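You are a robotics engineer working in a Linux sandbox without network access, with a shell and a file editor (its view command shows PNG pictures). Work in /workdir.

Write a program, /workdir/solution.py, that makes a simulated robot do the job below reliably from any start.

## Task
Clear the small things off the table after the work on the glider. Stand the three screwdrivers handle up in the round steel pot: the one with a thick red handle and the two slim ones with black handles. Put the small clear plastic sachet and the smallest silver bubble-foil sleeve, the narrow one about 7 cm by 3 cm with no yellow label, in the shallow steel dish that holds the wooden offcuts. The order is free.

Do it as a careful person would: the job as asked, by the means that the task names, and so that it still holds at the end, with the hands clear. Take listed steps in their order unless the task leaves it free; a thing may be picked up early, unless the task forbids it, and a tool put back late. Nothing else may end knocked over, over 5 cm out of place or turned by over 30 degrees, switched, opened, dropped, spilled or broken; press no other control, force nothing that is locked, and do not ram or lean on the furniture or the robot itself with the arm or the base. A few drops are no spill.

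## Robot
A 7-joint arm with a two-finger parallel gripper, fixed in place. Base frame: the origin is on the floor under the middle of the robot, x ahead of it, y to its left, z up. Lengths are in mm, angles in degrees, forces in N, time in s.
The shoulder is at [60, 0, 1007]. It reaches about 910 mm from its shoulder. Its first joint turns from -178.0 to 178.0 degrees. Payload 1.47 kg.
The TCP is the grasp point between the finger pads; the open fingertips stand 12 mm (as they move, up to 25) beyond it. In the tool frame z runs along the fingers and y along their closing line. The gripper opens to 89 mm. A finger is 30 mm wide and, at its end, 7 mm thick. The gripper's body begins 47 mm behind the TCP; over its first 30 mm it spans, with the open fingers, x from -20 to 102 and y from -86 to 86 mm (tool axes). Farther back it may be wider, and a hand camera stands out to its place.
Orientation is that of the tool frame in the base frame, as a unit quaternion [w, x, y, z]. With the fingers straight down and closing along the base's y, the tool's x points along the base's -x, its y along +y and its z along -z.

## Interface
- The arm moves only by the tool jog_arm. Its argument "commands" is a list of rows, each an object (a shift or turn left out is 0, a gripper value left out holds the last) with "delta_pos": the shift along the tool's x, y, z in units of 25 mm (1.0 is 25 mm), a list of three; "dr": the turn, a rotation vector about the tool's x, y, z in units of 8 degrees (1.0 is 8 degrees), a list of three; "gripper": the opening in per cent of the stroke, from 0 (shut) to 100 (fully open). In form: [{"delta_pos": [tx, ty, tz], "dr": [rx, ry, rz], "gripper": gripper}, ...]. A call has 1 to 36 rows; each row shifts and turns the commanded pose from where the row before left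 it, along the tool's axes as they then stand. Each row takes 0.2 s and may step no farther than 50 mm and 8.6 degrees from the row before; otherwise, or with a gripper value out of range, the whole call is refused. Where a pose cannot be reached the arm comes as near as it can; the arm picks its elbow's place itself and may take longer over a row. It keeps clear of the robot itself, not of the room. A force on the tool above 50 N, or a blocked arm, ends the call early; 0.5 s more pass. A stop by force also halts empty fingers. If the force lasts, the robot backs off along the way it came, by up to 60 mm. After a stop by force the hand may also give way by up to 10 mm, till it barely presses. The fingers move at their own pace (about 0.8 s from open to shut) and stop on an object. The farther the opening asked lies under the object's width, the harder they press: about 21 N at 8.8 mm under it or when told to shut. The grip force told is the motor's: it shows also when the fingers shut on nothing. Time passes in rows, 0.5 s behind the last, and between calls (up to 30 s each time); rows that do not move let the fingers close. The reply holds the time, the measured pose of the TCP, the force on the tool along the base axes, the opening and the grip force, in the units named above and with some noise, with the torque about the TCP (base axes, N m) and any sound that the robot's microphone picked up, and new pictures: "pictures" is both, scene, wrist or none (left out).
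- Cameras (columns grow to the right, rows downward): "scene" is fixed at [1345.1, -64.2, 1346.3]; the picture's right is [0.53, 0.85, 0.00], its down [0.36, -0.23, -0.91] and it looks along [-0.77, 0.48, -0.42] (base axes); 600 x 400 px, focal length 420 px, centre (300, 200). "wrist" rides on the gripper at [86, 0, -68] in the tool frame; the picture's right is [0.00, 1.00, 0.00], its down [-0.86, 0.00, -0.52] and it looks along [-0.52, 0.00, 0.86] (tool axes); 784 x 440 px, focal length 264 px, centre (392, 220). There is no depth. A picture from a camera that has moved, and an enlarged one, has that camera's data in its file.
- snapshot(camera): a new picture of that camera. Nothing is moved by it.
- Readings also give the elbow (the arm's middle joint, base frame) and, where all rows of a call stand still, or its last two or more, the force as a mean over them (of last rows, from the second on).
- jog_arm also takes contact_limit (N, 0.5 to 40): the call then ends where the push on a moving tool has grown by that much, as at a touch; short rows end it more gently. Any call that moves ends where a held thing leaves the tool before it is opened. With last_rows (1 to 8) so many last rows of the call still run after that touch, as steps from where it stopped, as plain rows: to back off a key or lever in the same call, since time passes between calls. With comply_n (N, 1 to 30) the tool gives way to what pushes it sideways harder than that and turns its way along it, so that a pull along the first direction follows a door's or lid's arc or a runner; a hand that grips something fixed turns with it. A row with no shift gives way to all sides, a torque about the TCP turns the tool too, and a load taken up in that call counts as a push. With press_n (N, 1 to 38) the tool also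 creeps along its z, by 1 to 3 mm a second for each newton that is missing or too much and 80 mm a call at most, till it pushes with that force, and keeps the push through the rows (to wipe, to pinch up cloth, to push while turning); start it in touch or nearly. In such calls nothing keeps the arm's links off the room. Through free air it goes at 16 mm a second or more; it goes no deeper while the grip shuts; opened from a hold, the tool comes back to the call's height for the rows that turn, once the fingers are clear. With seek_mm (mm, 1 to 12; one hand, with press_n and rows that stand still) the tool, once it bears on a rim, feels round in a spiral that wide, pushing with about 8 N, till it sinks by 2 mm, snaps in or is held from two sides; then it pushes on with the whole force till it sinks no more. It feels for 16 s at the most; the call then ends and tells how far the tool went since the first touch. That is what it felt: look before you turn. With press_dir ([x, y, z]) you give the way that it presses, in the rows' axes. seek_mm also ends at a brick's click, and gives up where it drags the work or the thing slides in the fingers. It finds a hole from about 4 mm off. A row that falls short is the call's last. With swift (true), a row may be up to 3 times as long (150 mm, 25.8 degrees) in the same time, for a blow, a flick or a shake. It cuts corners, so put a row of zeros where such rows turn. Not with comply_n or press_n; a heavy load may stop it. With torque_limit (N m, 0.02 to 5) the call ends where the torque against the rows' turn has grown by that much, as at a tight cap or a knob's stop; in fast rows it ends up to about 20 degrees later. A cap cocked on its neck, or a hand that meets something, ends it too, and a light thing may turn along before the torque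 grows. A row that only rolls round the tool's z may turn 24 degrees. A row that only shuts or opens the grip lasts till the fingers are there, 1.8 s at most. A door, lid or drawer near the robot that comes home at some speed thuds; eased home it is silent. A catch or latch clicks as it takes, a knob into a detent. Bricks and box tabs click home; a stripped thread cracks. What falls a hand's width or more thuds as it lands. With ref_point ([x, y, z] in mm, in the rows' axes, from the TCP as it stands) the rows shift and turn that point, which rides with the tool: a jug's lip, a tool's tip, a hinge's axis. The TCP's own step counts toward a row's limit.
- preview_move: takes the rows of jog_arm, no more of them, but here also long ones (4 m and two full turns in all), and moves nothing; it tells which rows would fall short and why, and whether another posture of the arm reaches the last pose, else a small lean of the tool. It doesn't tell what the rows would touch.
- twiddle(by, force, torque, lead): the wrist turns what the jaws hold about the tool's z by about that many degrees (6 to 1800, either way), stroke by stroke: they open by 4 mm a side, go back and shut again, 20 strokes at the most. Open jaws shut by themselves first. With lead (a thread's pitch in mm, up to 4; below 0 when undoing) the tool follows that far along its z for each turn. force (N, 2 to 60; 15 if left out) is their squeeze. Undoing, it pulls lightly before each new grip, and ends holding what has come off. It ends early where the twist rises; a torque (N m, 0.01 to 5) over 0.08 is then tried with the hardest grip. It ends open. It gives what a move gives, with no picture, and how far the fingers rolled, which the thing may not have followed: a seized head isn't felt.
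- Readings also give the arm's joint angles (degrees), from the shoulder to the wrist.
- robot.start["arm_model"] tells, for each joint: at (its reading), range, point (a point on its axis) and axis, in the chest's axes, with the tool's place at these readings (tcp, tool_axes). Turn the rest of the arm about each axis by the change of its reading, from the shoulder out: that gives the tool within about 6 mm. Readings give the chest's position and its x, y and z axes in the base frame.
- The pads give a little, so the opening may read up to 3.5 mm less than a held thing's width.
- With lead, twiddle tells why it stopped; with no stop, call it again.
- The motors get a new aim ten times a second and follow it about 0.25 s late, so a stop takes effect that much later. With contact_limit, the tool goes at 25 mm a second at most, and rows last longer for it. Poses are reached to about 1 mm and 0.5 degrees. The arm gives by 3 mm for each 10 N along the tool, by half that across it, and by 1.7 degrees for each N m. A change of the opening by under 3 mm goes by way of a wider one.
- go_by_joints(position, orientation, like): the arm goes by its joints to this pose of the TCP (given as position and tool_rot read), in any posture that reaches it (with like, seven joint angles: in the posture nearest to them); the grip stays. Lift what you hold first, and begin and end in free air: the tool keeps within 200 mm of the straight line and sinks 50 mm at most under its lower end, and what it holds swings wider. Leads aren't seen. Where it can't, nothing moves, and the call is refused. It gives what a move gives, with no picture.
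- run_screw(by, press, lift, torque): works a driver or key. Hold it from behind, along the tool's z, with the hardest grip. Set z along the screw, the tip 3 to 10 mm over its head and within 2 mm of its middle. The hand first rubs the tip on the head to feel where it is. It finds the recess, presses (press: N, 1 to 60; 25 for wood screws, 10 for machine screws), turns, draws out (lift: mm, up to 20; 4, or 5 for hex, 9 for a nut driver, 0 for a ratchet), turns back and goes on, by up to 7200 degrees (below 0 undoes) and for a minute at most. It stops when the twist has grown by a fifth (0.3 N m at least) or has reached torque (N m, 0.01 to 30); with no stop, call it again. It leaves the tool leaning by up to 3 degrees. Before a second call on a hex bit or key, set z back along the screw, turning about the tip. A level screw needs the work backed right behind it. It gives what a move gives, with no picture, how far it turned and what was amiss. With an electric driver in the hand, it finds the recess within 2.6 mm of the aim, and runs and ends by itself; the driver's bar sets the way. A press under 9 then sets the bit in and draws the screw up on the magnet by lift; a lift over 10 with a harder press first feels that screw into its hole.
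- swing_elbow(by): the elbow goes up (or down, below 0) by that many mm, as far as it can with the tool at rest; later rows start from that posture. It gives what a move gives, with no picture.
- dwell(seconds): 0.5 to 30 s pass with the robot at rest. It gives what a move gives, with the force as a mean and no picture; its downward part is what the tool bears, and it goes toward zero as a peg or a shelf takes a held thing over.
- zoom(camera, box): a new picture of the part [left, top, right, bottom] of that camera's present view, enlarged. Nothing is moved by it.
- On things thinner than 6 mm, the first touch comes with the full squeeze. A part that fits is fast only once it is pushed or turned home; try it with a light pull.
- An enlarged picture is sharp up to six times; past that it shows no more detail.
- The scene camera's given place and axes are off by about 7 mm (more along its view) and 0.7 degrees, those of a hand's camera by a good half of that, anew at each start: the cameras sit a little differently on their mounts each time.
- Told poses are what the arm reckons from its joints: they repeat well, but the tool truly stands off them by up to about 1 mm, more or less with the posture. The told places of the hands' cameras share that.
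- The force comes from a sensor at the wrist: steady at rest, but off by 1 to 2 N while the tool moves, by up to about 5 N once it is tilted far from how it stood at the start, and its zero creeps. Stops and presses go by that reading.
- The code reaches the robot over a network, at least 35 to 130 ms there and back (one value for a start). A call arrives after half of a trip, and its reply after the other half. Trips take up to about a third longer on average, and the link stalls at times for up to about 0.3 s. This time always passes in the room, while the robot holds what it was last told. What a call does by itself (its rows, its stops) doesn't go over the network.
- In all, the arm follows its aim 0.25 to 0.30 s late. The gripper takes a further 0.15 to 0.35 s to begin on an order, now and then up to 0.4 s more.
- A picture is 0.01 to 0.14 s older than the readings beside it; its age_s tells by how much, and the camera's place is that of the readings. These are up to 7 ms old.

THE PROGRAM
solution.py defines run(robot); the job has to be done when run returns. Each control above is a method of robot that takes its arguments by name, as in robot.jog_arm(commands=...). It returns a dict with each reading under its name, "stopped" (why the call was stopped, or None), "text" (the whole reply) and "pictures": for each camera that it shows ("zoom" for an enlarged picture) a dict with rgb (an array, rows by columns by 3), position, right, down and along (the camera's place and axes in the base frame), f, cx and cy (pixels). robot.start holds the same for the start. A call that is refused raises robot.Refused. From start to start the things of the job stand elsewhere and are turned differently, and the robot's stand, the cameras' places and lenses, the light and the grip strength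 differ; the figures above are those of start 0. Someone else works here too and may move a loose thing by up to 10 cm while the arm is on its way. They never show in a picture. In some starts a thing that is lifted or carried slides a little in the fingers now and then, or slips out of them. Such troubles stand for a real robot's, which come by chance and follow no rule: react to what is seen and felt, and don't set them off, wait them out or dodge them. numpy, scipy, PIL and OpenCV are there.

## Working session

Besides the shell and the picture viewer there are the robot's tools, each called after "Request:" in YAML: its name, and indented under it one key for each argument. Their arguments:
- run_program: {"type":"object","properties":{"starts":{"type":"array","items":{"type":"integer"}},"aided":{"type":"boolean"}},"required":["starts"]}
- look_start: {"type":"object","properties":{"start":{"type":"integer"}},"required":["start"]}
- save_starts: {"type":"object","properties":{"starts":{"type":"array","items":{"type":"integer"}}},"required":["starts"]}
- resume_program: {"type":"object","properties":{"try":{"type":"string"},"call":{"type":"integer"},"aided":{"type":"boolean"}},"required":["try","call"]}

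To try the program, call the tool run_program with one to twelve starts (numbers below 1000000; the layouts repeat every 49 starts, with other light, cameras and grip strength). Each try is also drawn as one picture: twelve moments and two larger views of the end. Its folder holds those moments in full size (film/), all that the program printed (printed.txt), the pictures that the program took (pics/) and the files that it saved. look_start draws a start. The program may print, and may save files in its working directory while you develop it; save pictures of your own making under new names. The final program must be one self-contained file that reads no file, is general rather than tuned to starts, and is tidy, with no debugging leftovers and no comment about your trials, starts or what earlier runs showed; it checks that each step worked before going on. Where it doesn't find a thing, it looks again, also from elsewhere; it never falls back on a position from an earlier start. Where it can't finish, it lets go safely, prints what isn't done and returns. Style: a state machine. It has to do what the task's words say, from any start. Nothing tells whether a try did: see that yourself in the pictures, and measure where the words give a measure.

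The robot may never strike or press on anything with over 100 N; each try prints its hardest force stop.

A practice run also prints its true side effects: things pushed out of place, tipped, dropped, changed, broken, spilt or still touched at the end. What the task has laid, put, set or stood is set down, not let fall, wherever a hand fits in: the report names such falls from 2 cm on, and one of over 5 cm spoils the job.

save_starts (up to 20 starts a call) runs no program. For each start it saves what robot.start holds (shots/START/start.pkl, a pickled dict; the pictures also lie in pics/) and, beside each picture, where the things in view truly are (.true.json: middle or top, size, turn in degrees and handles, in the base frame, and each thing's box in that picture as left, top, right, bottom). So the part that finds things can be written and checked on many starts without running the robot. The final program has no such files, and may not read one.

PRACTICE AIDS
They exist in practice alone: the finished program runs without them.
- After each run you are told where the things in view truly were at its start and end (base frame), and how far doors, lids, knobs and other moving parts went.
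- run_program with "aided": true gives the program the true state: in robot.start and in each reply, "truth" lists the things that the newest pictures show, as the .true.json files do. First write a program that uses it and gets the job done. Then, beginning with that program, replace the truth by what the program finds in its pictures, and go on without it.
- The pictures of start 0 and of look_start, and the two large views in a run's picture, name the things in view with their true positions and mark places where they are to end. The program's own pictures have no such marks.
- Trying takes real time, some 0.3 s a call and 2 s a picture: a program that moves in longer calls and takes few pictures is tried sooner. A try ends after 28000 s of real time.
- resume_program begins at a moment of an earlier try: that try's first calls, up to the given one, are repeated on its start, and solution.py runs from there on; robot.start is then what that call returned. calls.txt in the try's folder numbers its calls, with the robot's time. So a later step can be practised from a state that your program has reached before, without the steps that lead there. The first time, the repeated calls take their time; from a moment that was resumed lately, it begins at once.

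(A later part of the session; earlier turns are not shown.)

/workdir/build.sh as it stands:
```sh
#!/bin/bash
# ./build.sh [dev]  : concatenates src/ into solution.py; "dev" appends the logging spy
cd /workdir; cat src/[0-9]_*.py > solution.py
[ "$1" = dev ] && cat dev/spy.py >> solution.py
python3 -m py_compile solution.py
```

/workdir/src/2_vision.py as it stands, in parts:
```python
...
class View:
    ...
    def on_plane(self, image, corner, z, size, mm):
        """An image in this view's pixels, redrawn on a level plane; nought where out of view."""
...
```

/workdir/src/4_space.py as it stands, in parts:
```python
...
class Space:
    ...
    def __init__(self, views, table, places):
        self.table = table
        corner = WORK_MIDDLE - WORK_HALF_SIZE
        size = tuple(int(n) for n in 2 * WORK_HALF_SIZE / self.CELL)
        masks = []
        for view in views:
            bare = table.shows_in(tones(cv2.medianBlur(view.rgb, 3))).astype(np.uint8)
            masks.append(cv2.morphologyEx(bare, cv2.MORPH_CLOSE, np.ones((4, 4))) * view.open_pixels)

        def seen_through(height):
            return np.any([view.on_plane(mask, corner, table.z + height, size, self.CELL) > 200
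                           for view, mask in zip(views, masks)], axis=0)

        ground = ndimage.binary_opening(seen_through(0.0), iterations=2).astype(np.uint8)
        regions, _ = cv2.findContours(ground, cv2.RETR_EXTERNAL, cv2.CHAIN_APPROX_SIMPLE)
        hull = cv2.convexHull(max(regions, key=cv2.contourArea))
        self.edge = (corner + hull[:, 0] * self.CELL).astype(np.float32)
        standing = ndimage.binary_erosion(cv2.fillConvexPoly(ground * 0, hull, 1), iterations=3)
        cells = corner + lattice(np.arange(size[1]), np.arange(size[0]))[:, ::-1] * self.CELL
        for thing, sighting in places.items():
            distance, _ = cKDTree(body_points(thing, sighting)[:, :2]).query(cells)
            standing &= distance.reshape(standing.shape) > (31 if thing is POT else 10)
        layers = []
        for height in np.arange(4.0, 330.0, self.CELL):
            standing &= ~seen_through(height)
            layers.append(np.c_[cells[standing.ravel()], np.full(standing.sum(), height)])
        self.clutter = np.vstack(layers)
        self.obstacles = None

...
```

```bash
cd /workdir && cat src/6_job.py dev/spy.py dev/lib.py dev/sp.py
```

```text
# ------------------------------------------------------------------- the job

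# Places to look over the table from: radius, azimuth, twist and tilt.
SURVEYS = (
    ((400, -55, -30, 30), (330, -40, -110, 0), (450, -20, 10, 35), (330, 10, 0, 25),
     (450, 35, -10, 35), (330, 50, 110, 0), (400, 65, 30, 30)),
    ((450, -70, 0, 35), (470, -40, 0, 40), (300, -30, 0, 10), (470, -8, 0, 40), (300, 15, 0, 10),
     (470, 22, 0, 40), (470, 52, 0, 40), (300, 60, 0, 10), (450, 85, 0, 35)))
SURVEY_Z = SHOULDER[2] + 110.0
TRAVEL_OPENING = 60.0
WRIST_RADIUS = 570.0
TRIES = 6


class State(Enum):
    SURVEY = auto()
    CHOOSE = auto()
    LOCATE = auto()
    APPROACH = auto()
    GRASP = auto()
    TURN = auto()
    STAND = auto()
    LAY = auto()
    RECOVER = auto()
    FINISH = auto()
    END = auto()


def vessel_for(thing):
    return POT if isinstance(thing, Driver) else DISH


class Job:
    """The state machine. Each state is a method that returns the next state."""

    def __init__(self, robot):
        self.robot = robot
        self.arm = Arm(robot)
        self.mount = np.zeros(6)
        self.table = self.space = self.dish_plan = None
        self.leads, self.places, self.laid = {}, {}, {}
        self.done = set()
        self.tries = dict.fromkeys(ORDER, 0)
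        self.surveys = 0
        self.thing = self.hold = self.grasp_pose = self.pot_side = None
        self.must_turn = False

    def run(self):
        state = State.SURVEY
        while state is not State.END:
            try:
                state = getattr(self, state.name.lower())()
            except (Setback, self.robot.Refused) as setback:
                print(f"{state.name.lower()}: {setback}")
                state = State.END if state in (State.RECOVER, State.FINISH) else State.RECOVER
        for thing in ORDER:
            if thing not in self.done:
                print(f"Not done: the {thing.name} is not in the {vessel_for(thing).name}.")

    # ---- moving

    def arrange(self, without=()):
        """Takes all that lies on the table, but for the given things, as obstacles."""
        standing = [thing.length + POT.floor for thing in self.done if isinstance(thing, Driver)]
        self.space.arrange({thing: sighting for thing, sighting in self.places.items()
                            if thing not in without}, max(standing, default=0.0))

    def routes(self, goal, upright):
        """Ever higher routes to a goal that keep away from the arm's foot."""
        here = self.arm.pose
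        for rise in (None, 0.0, 35.0, 70.0, 110.0, 160.0, 220.0):
            start, end = here.copy(), goal.copy()
            for pose in (start, end) if rise is not None else ():
                climb = max(here[2], goal[2]) + rise - pose[2]
                radius, azimuth = polar(pose)
                inward = np.clip(radius - WRIST_RADIUS, 0.0, climb / 2)
                pose[:3] += np.r_[-inward * heading(azimuth), climb]
            halfway = (start + end) / 2
            radius, azimuth = polar(halfway)
            least = min(320.0, (polar(start)[0] + polar(end)[0]) / 2)
            halfway[:2] += heading(azimuth) * max(least - radius, 0.0)
            if upright:
                halfway = polar_pose(420.0, azimuth, halfway[2], 0.0, 0.0)
                yield [start, np.r_[halfway[:3], start[3], 0.0], np.r_[halfway[:3], end[3], 0.0],
                       end, goal]
            else:
                yield [start, halfway, end, goal]

    def is_clear(self, route):
        opening = self.hold.opening if self.hold else TRAVEL_OPENING
        gaps = self.space.clearance(subdivide([self.arm.pose, self.arm.pose, *route], 12.0, 5.0),
                                    opening, self.hold, with_table=True)
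        return gaps.min() >= min(20.0, gaps[0] - 1.0, gaps[-1] - 1.0)

    def travel(self, choices):
        """Goes to the first pose of the first choice whose poses can all be reached.

        Each choice is a list of poses; the chosen one is returned.
        """
        for upright, choice in itertools.product((False, True), choices[:24]):
            for goal in self.arm.windings(choice[0]):
                onward = [pose + goal - choice[0] for pose in choice[1:]]
                route = next(filter(self.is_clear, self.routes(goal, upright)), None)
                if route is not None and self.arm.reaches(route + onward):
                    self.arm.follow(route, opening=None if self.hold else TRAVEL_OPENING)
                    return choice
        return None

    def rest(self):
        """Raises the empty hand into free air and straightens the arm there."""
        radius, azimuth = polar(self.arm.position)
        twist = wrap(self.arm.pose[3] - azimuth)
        if self.space and self.arm.position[2] < SURVEY_Z - 40.0:
            self.arrange()
            if not self.travel([[polar_pose(400.0, azimuth, SURVEY_Z, twist * share, tilt)]
                                for share in (1.0, 0.5) for tilt in (0.0, self.arm.pose[4])]):
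                self.arm.shift(UP * (SURVEY_Z - 40.0 - self.arm.position[2]), 25.0)
        if self.arm.is_twisted() or self.space is None:
            self.arm.untwist(polar_pose(min(radius, 400.0), azimuth, SURVEY_Z + 30.0, 0.0, 0.0))

    # ---- looking

    def view(self):
        return View(self.arm.picture(), self.arm, self.mount, 2.0 if self.table else 8.0)

    def close_view(self, wide, xy, height, half):
        """An enlarged view of a square round a place, from where a wide view was just taken."""
        pixels = wide.project(np.r_[xy, self.table.z + height] + lattice([-half, half], [-half, half], [0]))
        size = np.array(wide.rgb.shape[1::-1])
        low = np.clip(pixels.min(axis=0), 0, size - 80)
        high = np.clip(pixels.max(axis=0), low + 80, size)
        return View(self.arm.picture([int(n) for n in (*low, *high)]), self.arm, self.mount)

    def go_over(self, xy, twist=0.0):
        """Brings the camera over a place."""
        radius, azimuth = polar(xy)
        self.arrange()
        if not self.travel([[polar_pose(np.clip(radius - 80.0, 280.0, 560.0) - back, azimuth,
                                        self.table.z + height, twist, 25.0 if radius > 300 else 10.0)]
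                            for height, back in ((215.0, 0.0), (250.0, 50.0))]):
            raise Setback("no way to a place to look from")

    def inspect(self, thing, xy, twist=0.0):
        """Looks closely for a thing at or near a place; notes and returns where it is, or None."""
        for _ in range(2):
            self.go_over(xy, twist)
            wide = self.view()
            found = find(wide, self.table, [thing], xy, 260.0, 0.7)[thing]
            if not found:
                return None
            aimed, xy = xy, middle_of(thing, found[0])
            if np.linalg.norm(xy - aimed) < 40.0:
                break
        half = 0.7 * thing.length if isinstance(thing, Driver) else 0.5 * thing.length + 25.0
        close = self.close_view(wide, xy, thing.height if thing is POT else 0.0, half)
        found = find(close, self.table, [thing], xy, half + 20.0, 0.5)[thing]
        if not found or found[0].score < 0.45 or not found[0].sure:
            return None
        if thing is DISH:
            self.dish_plan = DishPlan(close, self.table, found[0])
        self.places[thing] = found[0]
        return found[0]

    def seek(self, thing):
        """Inspects the thing's last known place, then the other places where it may be."""
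        last = [self.places[thing]] if thing in self.places else []
        others = [lead for lead in self.leads[thing][:3]
                  if all(apart(thing, lead, known) > 100.0 for known in last)]
        for lead, twist in [(lead, twist) for lead in last for twist in (0.0, 70.0)] + [
                (lead, 0.0) for lead in others]:
            if self.inspect(thing, middle_of(thing, lead), twist):
                return True
        self.places.pop(thing, None)
        print(f"The {thing.name} is not where it was seen; looking again.")
        return False

    # ---- planning

    def approach_opening(self):
        return self.thing.width + (20.0 if isinstance(self.thing, Driver) else 16.0)

    def grasp_choices(self, grasps):
        """Hover and grasp poses for grasps (cost, pose) that have room, the cheapest first."""
        ranked = []
        for cost, pose in grasps:
            back = 20.0 * np.sign(pose[4])
            hover = shifted(pose, np.r_[-back * heading(pose[3]), 55.0])
            radius, azimuth = polar(pose)
            joint, forearm = wrist_of(pose)
            if (polar(joint[0])[0] > max(WRIST_RADIUS, radius + 1.0)
                    or np.linalg.norm(forearm[0] - SHOULDER) > 642.0):
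                continue
            gap = min(self.space.clearance(np.linspace(hover, pose, 5), self.approach_opening()).min(),
                      self.space.clearance(hover, TRAVEL_OPENING)[0])
            if gap > 2.0:
                cost += max(15.0 - gap, 0.0) + max(abs(wrap(pose[3] - azimuth)) - 100.0, 0.0) / 10
                ranked.append((cost, [hover, pose]))
        return [choice for _, choice in sorted(ranked, key=lambda item: item[0])]

    def on_table(self, xy, yaw, tilt):
        """The pose in which the nearly shut fingertips rest on the table at a place."""
        corner = [-PAD_HALF_WIDTH * np.sign(tilt), 0.0, fingertip_z(0.0)]
        return pose_with(corner, np.r_[xy, self.table.z], yaw, tilt)

    def end_grasps(self, sighting):
        """Slanted grasps at the handle's end, with which the screwdriver can be stood up."""
        xy = sighting.xy + heading(sighting.yaw) * self.thing.grip_at
        return [(abs(tilt - 39.0) / 3, self.on_table(xy, sighting.yaw, tilt))
                for tilt in (30.0, 35.0, 40.0, 46.0)]

    def middle_grasps(self, sighting):
        """Any grasps of the handle that serve to lay the screwdriver elsewhere."""
        return [(abs(tilt) / 4 + abs(skew) / 2 + abs(slide) / 5 + flip / 90,
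                 self.on_table(sighting.xy + heading(sighting.yaw) * (self.thing.balance_at + slide),
                               sighting.yaw + flip + skew, tilt))
                for flip in (0.0, 180.0) for tilt in (0.0, 15.0, 30.0, 42.0, -15.0)
                for skew in (0.0, -20.0, 20.0, -35.0, 35.0) for slide in (0.0, -25.0, 15.0)]

    def packet_grasps(self, sighting):
        """Upright grasps across a packet's width; a stubby one may be taken lengthways too."""
        ways = (0.0, 180.0) if self.thing.length > 2 * self.thing.width else (0.0, 180.0, 90.0, 270.0)
        return [(abs(slide) + 12.0 * (way % 180.0 > 0),
                 self.on_table(sighting.xy + heading(sighting.yaw + way) * slide, sighting.yaw + way, 0.0))
                for way in ways for slide in np.array([0.0, -0.1, 0.1, -0.25, 0.25]) * self.thing.length]

    def free_spots(self):
        """Poses above and on bare table where the held thing would lie handily, the best first."""
        here, hold = self.arm.pose, self.hold
        tilt = self.grasp_pose[4]
        level = axes_of([0.0, 0.0, 0.0, 0.0, tilt])
        offset, turn = (level @ hold.origin)[:2], bearing(level @ hold.axis)
        ranked = []
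        for radius, swing, twist in lattice([400, 450, 500, 550], np.arange(-36, 37, 6),
                                            [-100, -75, -50, -20, 20, 50, 75, 100]):
            pose = polar_pose(radius, polar(here)[1] + swing, self.grasp_pose[2], twist - turn, tilt)
            lying = Sighting(pose[:2] + turned(offset, pose[3]), pose[3] + turn, 1.0)
            points = body_points(hold.thing, lying) + UP * self.table.z
            poses = [pose] + ([self.end_grasps(lying)[2][1]] if isinstance(hold.thing, Driver) else [])
            room = min(self.space.obstacles.query(points)[0].min() - 15.0,
                       self.space.inside(points[0]) - 30.0, self.space.inside(points[-1]) - 30.0,
                       self.space.clearance(np.array(poses), TRAVEL_OPENING).min())
            if room > 10.0 and max(polar(joint)[0] for joint in wrist_of(poses)[0]) < WRIST_RADIUS:
                spin = abs(self.arm.windings(pose)[0][3] - here[3])
                ranked.append((np.linalg.norm(pose[:2] - here[:2]) + spin + abs(abs(twist) - 75.0)
                               + 4 * max(40.0 - room, 0.0), pose))
        return [[shifted(pose, UP * 25.0), pose] for _, pose in sorted(ranked, key=lambda r: r[0])]

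    # ---- states

    def survey(self):
        """Looks over the whole table; the first time, also calibrates the camera."""
        stations = SURVEYS[self.surveys % len(SURVEYS)]
        self.surveys += 1
        self.rest()
        views = []
        for radius, azimuth, twist, tilt in stations[::1 if self.arm.position[1] < 0 else -1]:
            goal = self.arm.windings(polar_pose(radius, azimuth, SURVEY_Z, twist, tilt))[0]
            if self.arm.reaches([goal]):
                self.arm.follow([goal], 40.0, TRAVEL_OPENING)
                views.append(self.view())
        if len(views) < 3:
            raise Setback("too few places to look from")
        if self.table is None:
            self.mount, self.table = calibrate(views) or (self.mount, None)
        if self.table is None:
            raise Setback("the table was not made out")
        things = [thing for thing in (*ORDER, POT, DISH) if thing not in self.done]
        found = [find(view, self.table, things) for view in views]
        self.leads = {thing: vote(thing, [s for part in found for s in part[thing]])
                      for thing in things}
        self.places = {thing: leads[0] for thing, leads in self.leads.items() if leads}
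        self.space = Space(views, self.table, self.places)
        return State.CHOOSE

    def choose(self):
        if self.space is None:
            return State.SURVEY if self.surveys < 3 else State.FINISH
        waiting = [thing for thing in ORDER if thing not in self.done and self.tries[thing] < TRIES]
        if not waiting:
            return State.FINISH
        self.thing = min(waiting, key=lambda thing: self.tries[thing] // 3)
        self.tries[self.thing] += 1
        return State.LOCATE

    def locate(self):
        if self.arm.is_twisted():
            self.rest()
        vessel = vessel_for(self.thing)
        if (vessel is DISH or vessel not in self.places) and not self.seek(vessel):
            return State.SURVEY
        return State.APPROACH if self.seek(self.thing) else State.SURVEY

    def approach(self):
        """Chooses a grasp, hovers over it and makes sure that the thing still lies there."""
        thing, sighting = self.thing, self.places[self.thing]
        self.arrange(without=[thing])
        is_driver = isinstance(thing, Driver)
        choice = self.travel(self.grasp_choices(
            self.end_grasps(sighting) if is_driver else self.packet_grasps(sighting)))
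        self.must_turn = is_driver and not choice
        if self.must_turn:
            choice = self.travel(self.grasp_choices(self.middle_grasps(sighting)))
        if not choice:
            raise Setback(f"no way to grasp the {thing.name}")
        middle = middle_of(thing, sighting)
        for seen in find(self.view(), self.table, [thing], middle, 110.0, 0.5)[thing]:
            swing = wrap(2 * (seen.yaw - sighting.yaw)) / 2
            if apart(thing, seen, sighting) < 6.0 and abs(swing) * thing.length < 600.0:
                self.grasp_pose = shifted(choice[1], np.r_[middle_of(thing, seen) - middle, 0.0])
                sighting.xy = sighting.xy + middle_of(thing, seen) - middle
                return State.GRASP
        raise Setback(f"the {thing.name} no longer shows where it lay")

    def grasp(self):
        """Feels for the table, shuts the fingers just above it and lifts the thing."""
        arm, thing, pose = self.arm, self.thing, self.grasp_pose
        sighting = self.places[thing]
        arm.grip(self.approach_opening())
        arm.move(shifted(pose, UP * 22.0))
        if not (arm.feel(shifted(pose, UP * 4.0), 4.0) or arm.feel(shifted(pose, UP * -8.0), 0.8)):
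            raise Setback("the table was not felt")
        if arm.position[2] > pose[2] + 3.0:
            raise Setback("the fingers came down on something")
        growth = fingertip_z(thing.width) - fingertip_z(arm.opening)
        arm.shift(UP * (0.6 + growth))
        if isinstance(thing, Driver):
            arm.grip(0.0)
        else:
            arm.grip(thing.width - 5.0)
        self.grasp_pose = arm.pose
        if not 0.5 * thing.width < arm.opening < thing.width + 9.0 or arm.reading["grip_force"] < 2.0:
            raise Setback(f"the {thing.name} is not between the fingers")
        height = (thing.width if isinstance(thing, Driver) else thing.height) / 2
        origin = arm.axes.T @ (np.r_[sighting.xy, self.table.z + height] - arm.position)
        axis = arm.axes.T @ np.r_[heading(sighting.yaw), 0.0]
        if isinstance(thing, Driver):
            origin[1] = axis[1] = 0.0
            self.hold = Hold(thing, origin, axis / np.linalg.norm(axis), arm.opening)
        else:
            outline = origin[:2] + turned(sighting.outline * [1, -1], bearing(axis))
            between = outline[np.abs(outline[:, 0]) < PAD_HALF_WIDTH, 1]
            outline[:, 1] -= (between.min() + between.max()) / 2
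            self.hold = Hold(thing, origin, axis, arm.opening, outline)
        del self.places[thing]
        arm.picture([205, 70, 579, 280])
        arm.shift(UP * 30.0, 8.0)
        arm.picture([205, 70, 579, 280])
        self.check_hold()
        if self.must_turn:
            return State.TURN
        return State.STAND if isinstance(thing, Driver) else State.LAY

    def holds(self):
        return (self.hold is not None and self.arm.opening > 0.55 * self.hold.opening
                and self.arm.reading["grip_force"] > 1.5)

    def check_hold(self):
        if not self.holds():
            raise Setback(f"the {self.thing.name} slipped out")

    def set_down(self):
        """Lays the held thing on a free part of the table and lets go."""
        self.arrange()
        choice = self.travel(self.free_spots())
        if not choice:
            raise Setback(f"no free place for the {self.thing.name}")
        arm = self.arm
        if not arm.feel(shifted(choice[1], UP * 4.0), 4.0):
            arm.feel(shifted(choice[1], UP * -5.0), 0.8)
        self.check_hold()
        self.places[self.thing] = Sighting((arm.position + arm.axes @ self.hold.origin)[:2],
                                           bearing(arm.axes @ self.hold.axis), 1.0)
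        self.hold = None
        arm.grip(self.approach_opening())
        arm.shift(UP * 45.0)

    def turn(self):
        """Lays an awkwardly placed screwdriver so that its handle's end can be grasped."""
        self.set_down()
        return State.CHOOSE

    def pot_poses(self, yaw):
        """Poses with the screwdriver upright: beside the pot, over it and on its floor."""
        pot, hold = self.places[POT], self.hold
        tilt = bearing(hold.axis[[0, 2]]) - 90.0
        standing = [thing.length for thing in self.done if isinstance(thing, Driver)]
        top = max(standing, default=POT.height) + 25.0
        slot = turned([5.0, (5.0, -5.0, 0.0)[len(standing)]], yaw)
        return [pose_with(hold.tip(), np.r_[pot.xy + offset, self.table.z + height], yaw, tilt)
                for offset, height in ((85.0 * heading(yaw), POT.height + 15.0),
                                       (60.0 * heading(yaw), top), (slot, top), (slot, POT.floor))]

    def stand(self):
        """Lowers the screwdriver tip first on to the pot's floor and lets it lean on the rim."""
        arm, hold = self.arm, self.hold
        self.arrange()
        azimuth = polar(self.places[POT].xy)[1]
        ranked = []
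        for twist in (-140, -125, -110, -95, -80, 80, 95, 110, 125, 140):
            poses = self.pot_poses(azimuth + twist)
            cost = abs(abs(twist) - 105) + abs(arm.windings(poses[0])[0][3] - arm.pose[3]) / 8
            if self.pot_side is not None:
                cost += abs(wrap(azimuth + twist - self.pot_side)) / 2
            ranked.append((cost, poses))
        self.arrange(without=[POT])
        choices = [poses for _, poses in sorted(ranked, key=lambda item: item[0])
                   if self.space.clearance(np.array(poses), 40.0, hold).min() > 10.0]
        self.arrange()
        choice = self.travel(choices)
        if not choice:
            raise Setback("no way to the pot")
        self.check_hold()
        found = find(self.view(), self.table, [POT], self.places[POT].xy, 150.0, 0.7)[POT]
        arm.picture([205, 70, 579, 280])
        if not found:
            raise Setback("the pot is not where it stood")
        self.places[POT] = found[0]
        yaw = choice[0][3]
        _, high, over, down = self.pot_poses(yaw)
        arm.follow([arm.nearby(high), arm.nearby(over)], 15.0)
        touched = arm.feel(shifted(down, UP * (POT.height + 5.0)), 5.0)
        self.view()
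        touched = touched or arm.feel(shifted(down, UP * 10.0), 4.0)
        lean = 10.0 if self.thing.colour == "black" else 4.0
        tip = down[:3] + axes_of(down) @ hold.tip()
        touched = touched or arm.feel(pose_with(hold.tip(), tip + UP * 6.0, yaw, down[4] + lean), 3.0)
        touched = touched or arm.feel(pose_with(hold.tip(), tip - UP * 15.0, yaw, down[4] + lean), 1.0)
        self.check_hold()
        height = (arm.position + arm.axes @ hold.tip() - tip)[2]
        print("touch", touched, height)
        self.view()
        if height > 20.0:
            raise Setback("the screwdriver did not reach the pot's floor")
        arm.grip(hold.opening + 14.0)
        self.hold = None
        self.pot_side = yaw
        self.done.add(self.thing)
        arm.shift(-60.0 * arm.axes[:, 2], 8.0)
        self.view()
        return State.CHOOSE

    def lay(self):
        """Lays the packet on free floor of the dish."""
        arm, hold = self.arm, self.hold
        self.arrange()
        ranked = []
        for room, x, y, yaw in self.dish_plan.spots(hold, self.laid.values()):
            pose = np.array([x, y, self.grasp_pose[2] + DISH.floor, yaw, 0.0])
            spin = abs(arm.windings(pose)[0][3] - arm.pose[3])
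            twist = abs(wrap(yaw - polar(pose)[1]))
            ranked.append((spin / 150 + max(twist - 150.0, 0.0) / 5 - min(room, 4.0), room, pose))
        ranked.sort(key=lambda item: item[0])
        print("room", [round(float(r[1]), 1) for r in ranked[:5]])
        choice = self.travel([[shifted(pose, UP * 28.0), pose] for _, _, pose in ranked])
        if not choice:
            raise Setback("no way to the dish")
        self.check_hold()
        self.view()
        pose = choice[1]
        if not arm.feel(shifted(pose, UP * 15.0), 4.0):
            arm.feel(shifted(pose, UP * -5.0), 1.0)
        print("touch", arm.position[2] - pose[2])
        self.check_hold()
        arm.shift(UP * 0.5)
        arm.grip(hold.opening + 5.0)
        dish = self.places[DISH]
        self.laid[self.thing] = turned(pose[:2] + turned(hold.outline * [1, -1], pose[3]) - dish.xy, -dish.yaw)
        self.hold = None
        self.done.add(self.thing)
        arm.shift(UP * 40.0, 5.0)
        self.inspect(DISH, dish.xy)
        return State.CHOOSE

    def recover(self):
        """After a setback: gets clear, and sets down what is still held."""
        arm = self.arm
        if self.holds():
            arm.shift(UP * 100.0)
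            self.set_down()
        else:
            if self.hold:
                self.places[self.thing] = Sighting(arm.position[:2], arm.pose[3], 0.0)
            self.hold = None
            if self.thing:
                arm.grip(max(arm.opening, self.approach_opening()))
            arm.shift(UP * 40.0)
        return State.CHOOSE

    def finish(self):
        if POT in self.places:
            self.inspect(POT, self.places[POT].xy)
        self.rest()
        return State.END


def run(robot):
    Job(robot).run()


# ======== development logging
import pickle as _pk, sys as _sys, traceback as _tb
np.set_printoptions(suppress=True,linewidth=200,precision=1)
_TN={'hex driver':HEX_DRIVER,'precision screwdriver':FINE_DRIVER,'flat screwdriver':RED_DRIVER,'padded propeller sleeve':SLEEVE,'small spares sachet':SACHET}
class _Spy:
    def __init__(s,robot):
        s._r=robot; s.start=robot.start; s.Refused=robot.Refused; s.log=[]; s.last=robot.start; s.job=None; s.f=open('trace.txt','w'); s.n=0
    def __getattr__(s,name):
        fn=getattr(s._r,name)
        def call(**k):
            s.n+=1
            st='>'.join(f.name for f in _tb.extract_stack()[:-1] if f.name not in('run','jog','<module>','follow','picture') and f.filename==call.__code__.co_filename)
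            r=fn(**k); j=s.job
            if 'position' in r:
                s.last=r; snd=[l for l in r['text'].split('\n') if 'sound' in l or 'heard' in l]
                print(s.n,f"t{r['time']}",st,j.arm.pose,'o',r['opening'],'g',r['grip_force'],'F',r['force'],'q',np.round(r['joint angles']).astype(int),(r['stopped'] or '')[:90],snd or '',file=s.f)
            elif name=='preview_move':
                if 'short' in r['text']: print(s.n,'  preview',r['text'][18:130],file=s.f)
            else:
                e=dict(r,at=s.last['position'],rot=s.last['tool_rot'],opening=s.last['opening'],where=st,n=s.n,thing=j.thing.name if j.thing else None,
                  hold=None if not j.hold else {k:v for k,v in vars(j.hold).items() if k!='thing'},done=[t.name for t in j.done],places={t.name:(p.xy.copy(),p.yaw) for t,p in j.places.items()},laid={t.name:v for t,v in j.laid.items()})
                e=_pk.loads(_pk.dumps(e))
                for p in e['pictures'].values(): del p['rgb']
                s.log.append(e); o=''
                for t in r.get('truth') or []:
                    if j.hold and _TN.get(t['name']) is j.hold.thing:
                        c=j.arm.axes.T@(np.array(t['centre'])-j.arm.position); m=j.hold.origin+(j.hold.axis*j.thing.length/2 if isinstance(j.thing,Driver) else 0)
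                        o=f"true-mine {c-m} tilt {t.get('tilt')}"
                print(s.n,'  PIC',st,o,file=s.f)
            s.f.flush()
            return r
        return call
def run(robot):
    spy=_Spy(robot); job=spy.job=Job(spy)
    try: job.run()
    finally:
        _pk.dump(dict(log=spy.log,mount=job.mount,table=job.table and (job.table.z,job.table.tone),clutter=job.space and job.space.clutter,edge=job.space and job.space.edge),open('log.pkl','wb'))
import sys,glob,pickle,time,os
sys.path.insert(0,'/workdir/dev')
exec(''.join(open(f).read() for f in sorted(glob.glob('/workdir/src/[0-9]_*.py'))))
np.set_printoptions(suppress=True,linewidth=200,precision=1)
NAMES={'hex driver':HEX_DRIVER,'precision screwdriver':FINE_DRIVER,'flat screwdriver':RED_DRIVER,'padded propeller sleeve':SLEEVE,'small spares sachet':SACHET,'brush pot':POT,'parts dish':DISH}
class FakeArm:
    def __init__(s,l):
        s.position=np.array(l['at']); w,x,y,z=l['rot']; s.axes=Rotation.from_quat([x,y,z,w]).as_matrix(); s.opening=l.get('opening',l.get('open',88.8))
def view_of(l,mount,border=2):
    p=l['pictures']; return View(p['zoom'] if 'zoom' in p else p['wrist'],FakeArm(l),mount,border)
def err(thing,s,t):
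    c=s.xy+(heading(s.yaw)*thing.length/2 if isinstance(thing,Driver) else 0)
    return np.linalg.norm(c-t['centre'][:2])
from lib import *
out=[]
for d in sorted(glob.glob('/workdir/runs/006_*'))[::2]:
    L=pickle.load(open(d+'/log.pkl','rb'))
    mount,z,tone=pickle.load(open(d+'/cal.pkl','rb')); table=Table(z,tone)
    V=[view_of(l,mount) for l in L[1:] if 'target' not in l]
    T={t['name']:t for l in L for t in l.get('truth',[])}
    pl={th:Sighting(np.array(T[n]['centre'][:2])+(heading(T[n]['yaw'])*th.length/2 if isinstance(th,Driver) else 0),T[n]['yaw']+180,1) for n,th in NAMES.items()}
    S=Space(V,table,pl)
    im=Patch(V[3],z,WORK_MIDDLE,WORK_HALF_SIZE,3).rgb.astype('u1')[:,:,::-1].copy(); c=WORK_MIDDLE-WORK_HALF_SIZE
    for p in S.clutter:
        col=cv2.applyColorMap(np.array([[min(255,p[2]*255/200)]],'u1'),cv2.COLORMAP_JET)[0,0].tolist()
        cv2.circle(im,tuple(((p[:2]-c)/3).astype(int).tolist()),1,col,-1)
    cv2.polylines(im,[((S.edge-c)/3).astype('i4')],True,(255,255,255))
    out.append(im)
cv2.imwrite('/workdir/dev/a.png',np.vstack([np.hstack(out[:3]),np.hstack(out[3:])]))
```

View /workdir/dev/a.png

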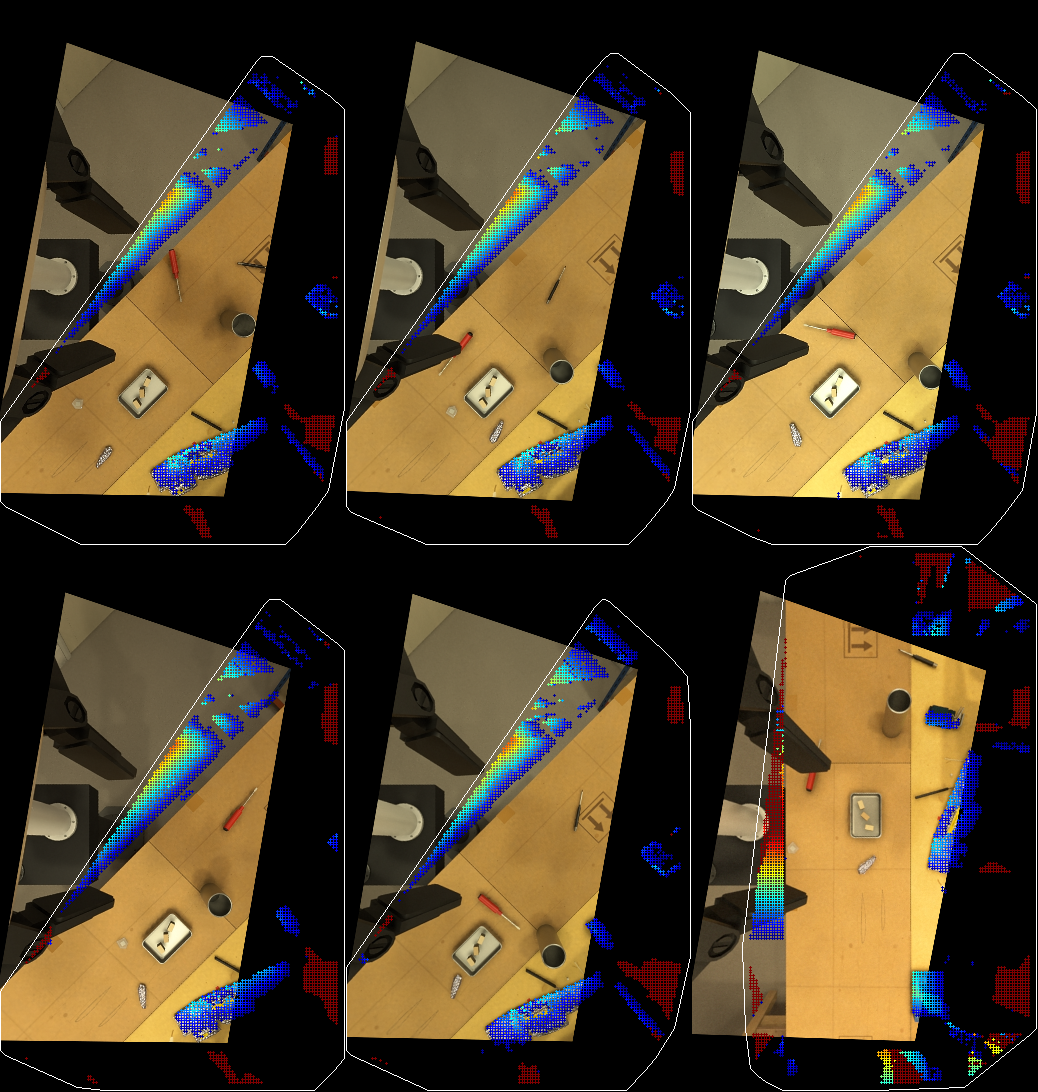

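View /workdir/start0/pics/000_scene.png

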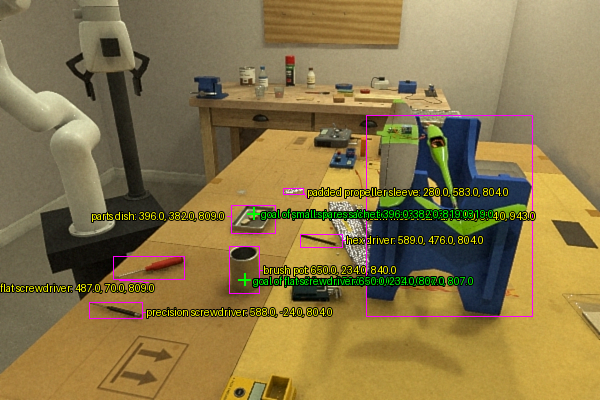

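```bash
cd /workdir && python3 - <<'E'
import re
p='src/4_space.py'; s=open(p).read()
old=s[s.index("        def seen_through(height):"):s.index("        regions, _ = cv2.findContours(ground")]
new='''        def votes(images, height):
            return sum(view.on_plane(image, corner, table.z + height, size, self.CELL) > 200
                       for view, image in zip(views, images))

        ground = votes(masks, 0.0) > 0.6 * votes([view.open_pixels for view in views], 0.0)
        ground = ndimage.binary_opening(ground, iterations=5).astype(np.uint8)
'''
s=s.replace(old,new).replace("standing &= ~seen_through(height)","standing &= votes(masks, height) == 0")
open(p,'w').write(s)
E
cd dev && python3 sp.py
```

```text
(no output)
```

View /workdir/dev/a.png

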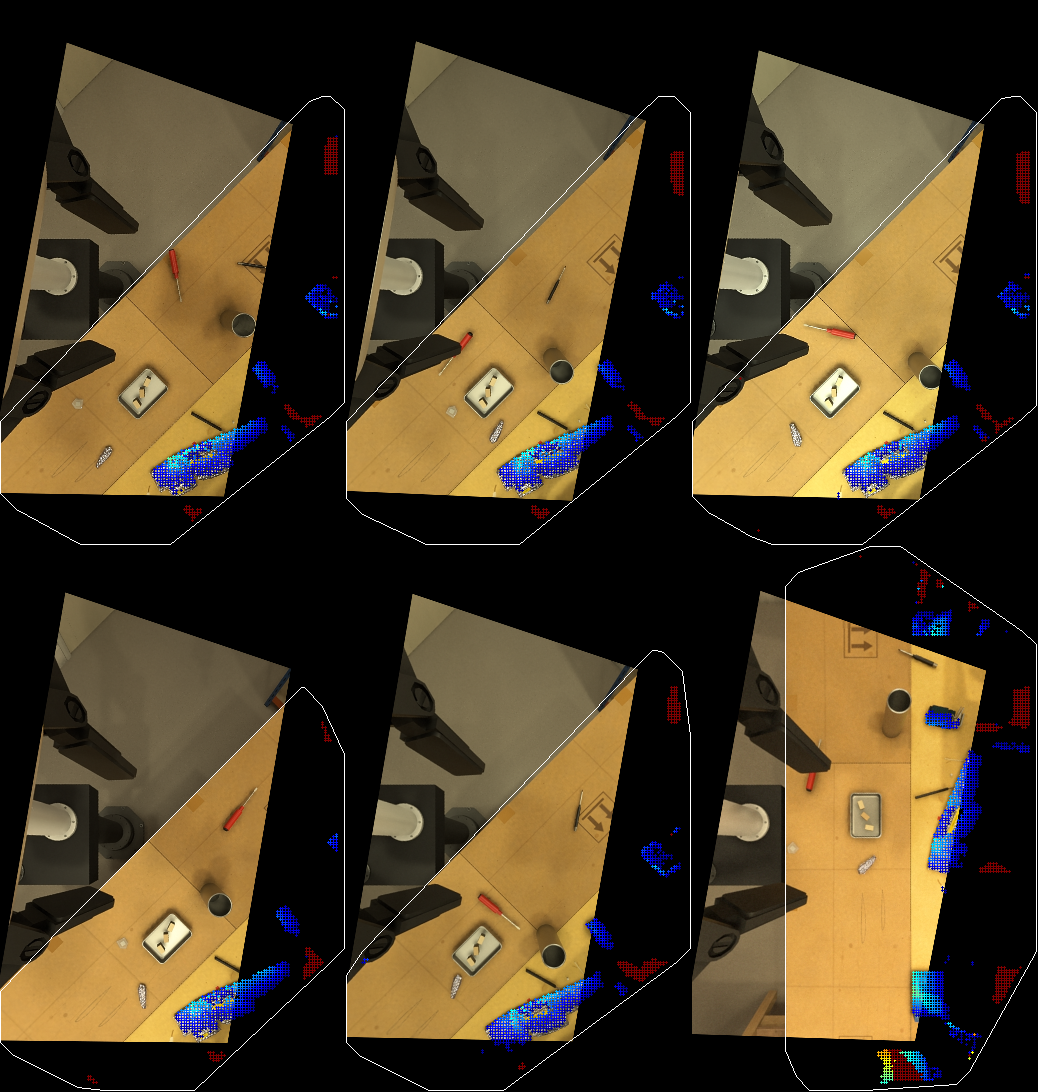

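```bash
cd /workdir && ./build.sh dev && echo ok
```

```text
ok
```

Request:
run_program:
  starts: [0]
  aided: true

```text
start 0: the program ran to its end; ended at 387 s after 254 calls; force stops 0; side effects: none; picture: runs/007_start0/film.png
truly, at the start (base frame, mm): hex driver middle [589.0, 476.0, 804.0], turned -151.0 degrees; brush pot middle [650.0, 234.0, 840.0], turned 22.0 degrees; foam model stand middle [761.0, 674.0, 943.0], turned -45.0 degrees; precision screwdriver middle [588.0, -24.0, 804.0], turned 39.0 degrees; flat screwdriver middle [487.0, 70.0, 809.0], turned 88.0 degrees; padded propeller sleeve middle [280.0, 583.0, 804.0], turned 69.0 degrees; parts dish middle [396.0, 382.0, 809.0], turned -45.0 degrees; small spares sachet middle [196.0, 441.0, 802.0], turned -86.0 degrees
truly, at the end (base frame, mm): hex driver middle [650.0, 225.0, 854.0], turned -36.0 degrees; brush pot middle [650.0, 234.0, 840.0], turned 22.0 degrees; foam model stand middle [761.0, 674.0, 943.0], turned -45.0 degrees; precision screwdriver middle [658.0, 233.0, 857.0], turned -43.0 degrees; flat screwdriver middle [650.0, 228.0, 875.0], turned -50.0 degrees; padded propeller sleeve middle [426.0, 381.0, 808.0], turned 118.0 degrees; parts dish middle [400.0, 385.0, 809.0], turned -44.0 degrees; small spares sachet middle [363.0, 394.0, 806.0], turned -94.0 degrees; balsa offcut middle [403.0, 342.0, 810.0], turned -59.0 degrees; balsa offcut middle [393.0, 382.0, 810.0], turned -102.0 degrees; balsa offcut middle [381.0, 416.0, 810.0], turned -124.0 degrees
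truly, parts that move: starboard aileron turns from -18 (shut) to 18 (open) degrees: 5.5 at the start, 5.5 to 5.5 on the way, 5.5 at the end; checker test button slides from 0 (shut) to 2 (open) mm: -0 at the start, -0 to -0 on the way, -0 at the end; port aileron turns from -18 (shut) to 18 (open) degrees: 0 at the start, 0 to 0 on the way, 0 at the end; servo tester knob turns from -70 (shut) to 70 (open) degrees: 0 at the start, 0 to 0 on the way, 0 at the end
touch True 0.5903703501920745
touch True -0.948032736865116
grasp: the red screwdriver is not between the fingers
touch True 1.3629733386757152
room [-1.8, -2.5, -1.8, -2.8, -3.0]
touch 3.2999999999999545
room [-2.0, -2.7, -2.6, -3.0, -3.2]
touch 9.299999999999955
```

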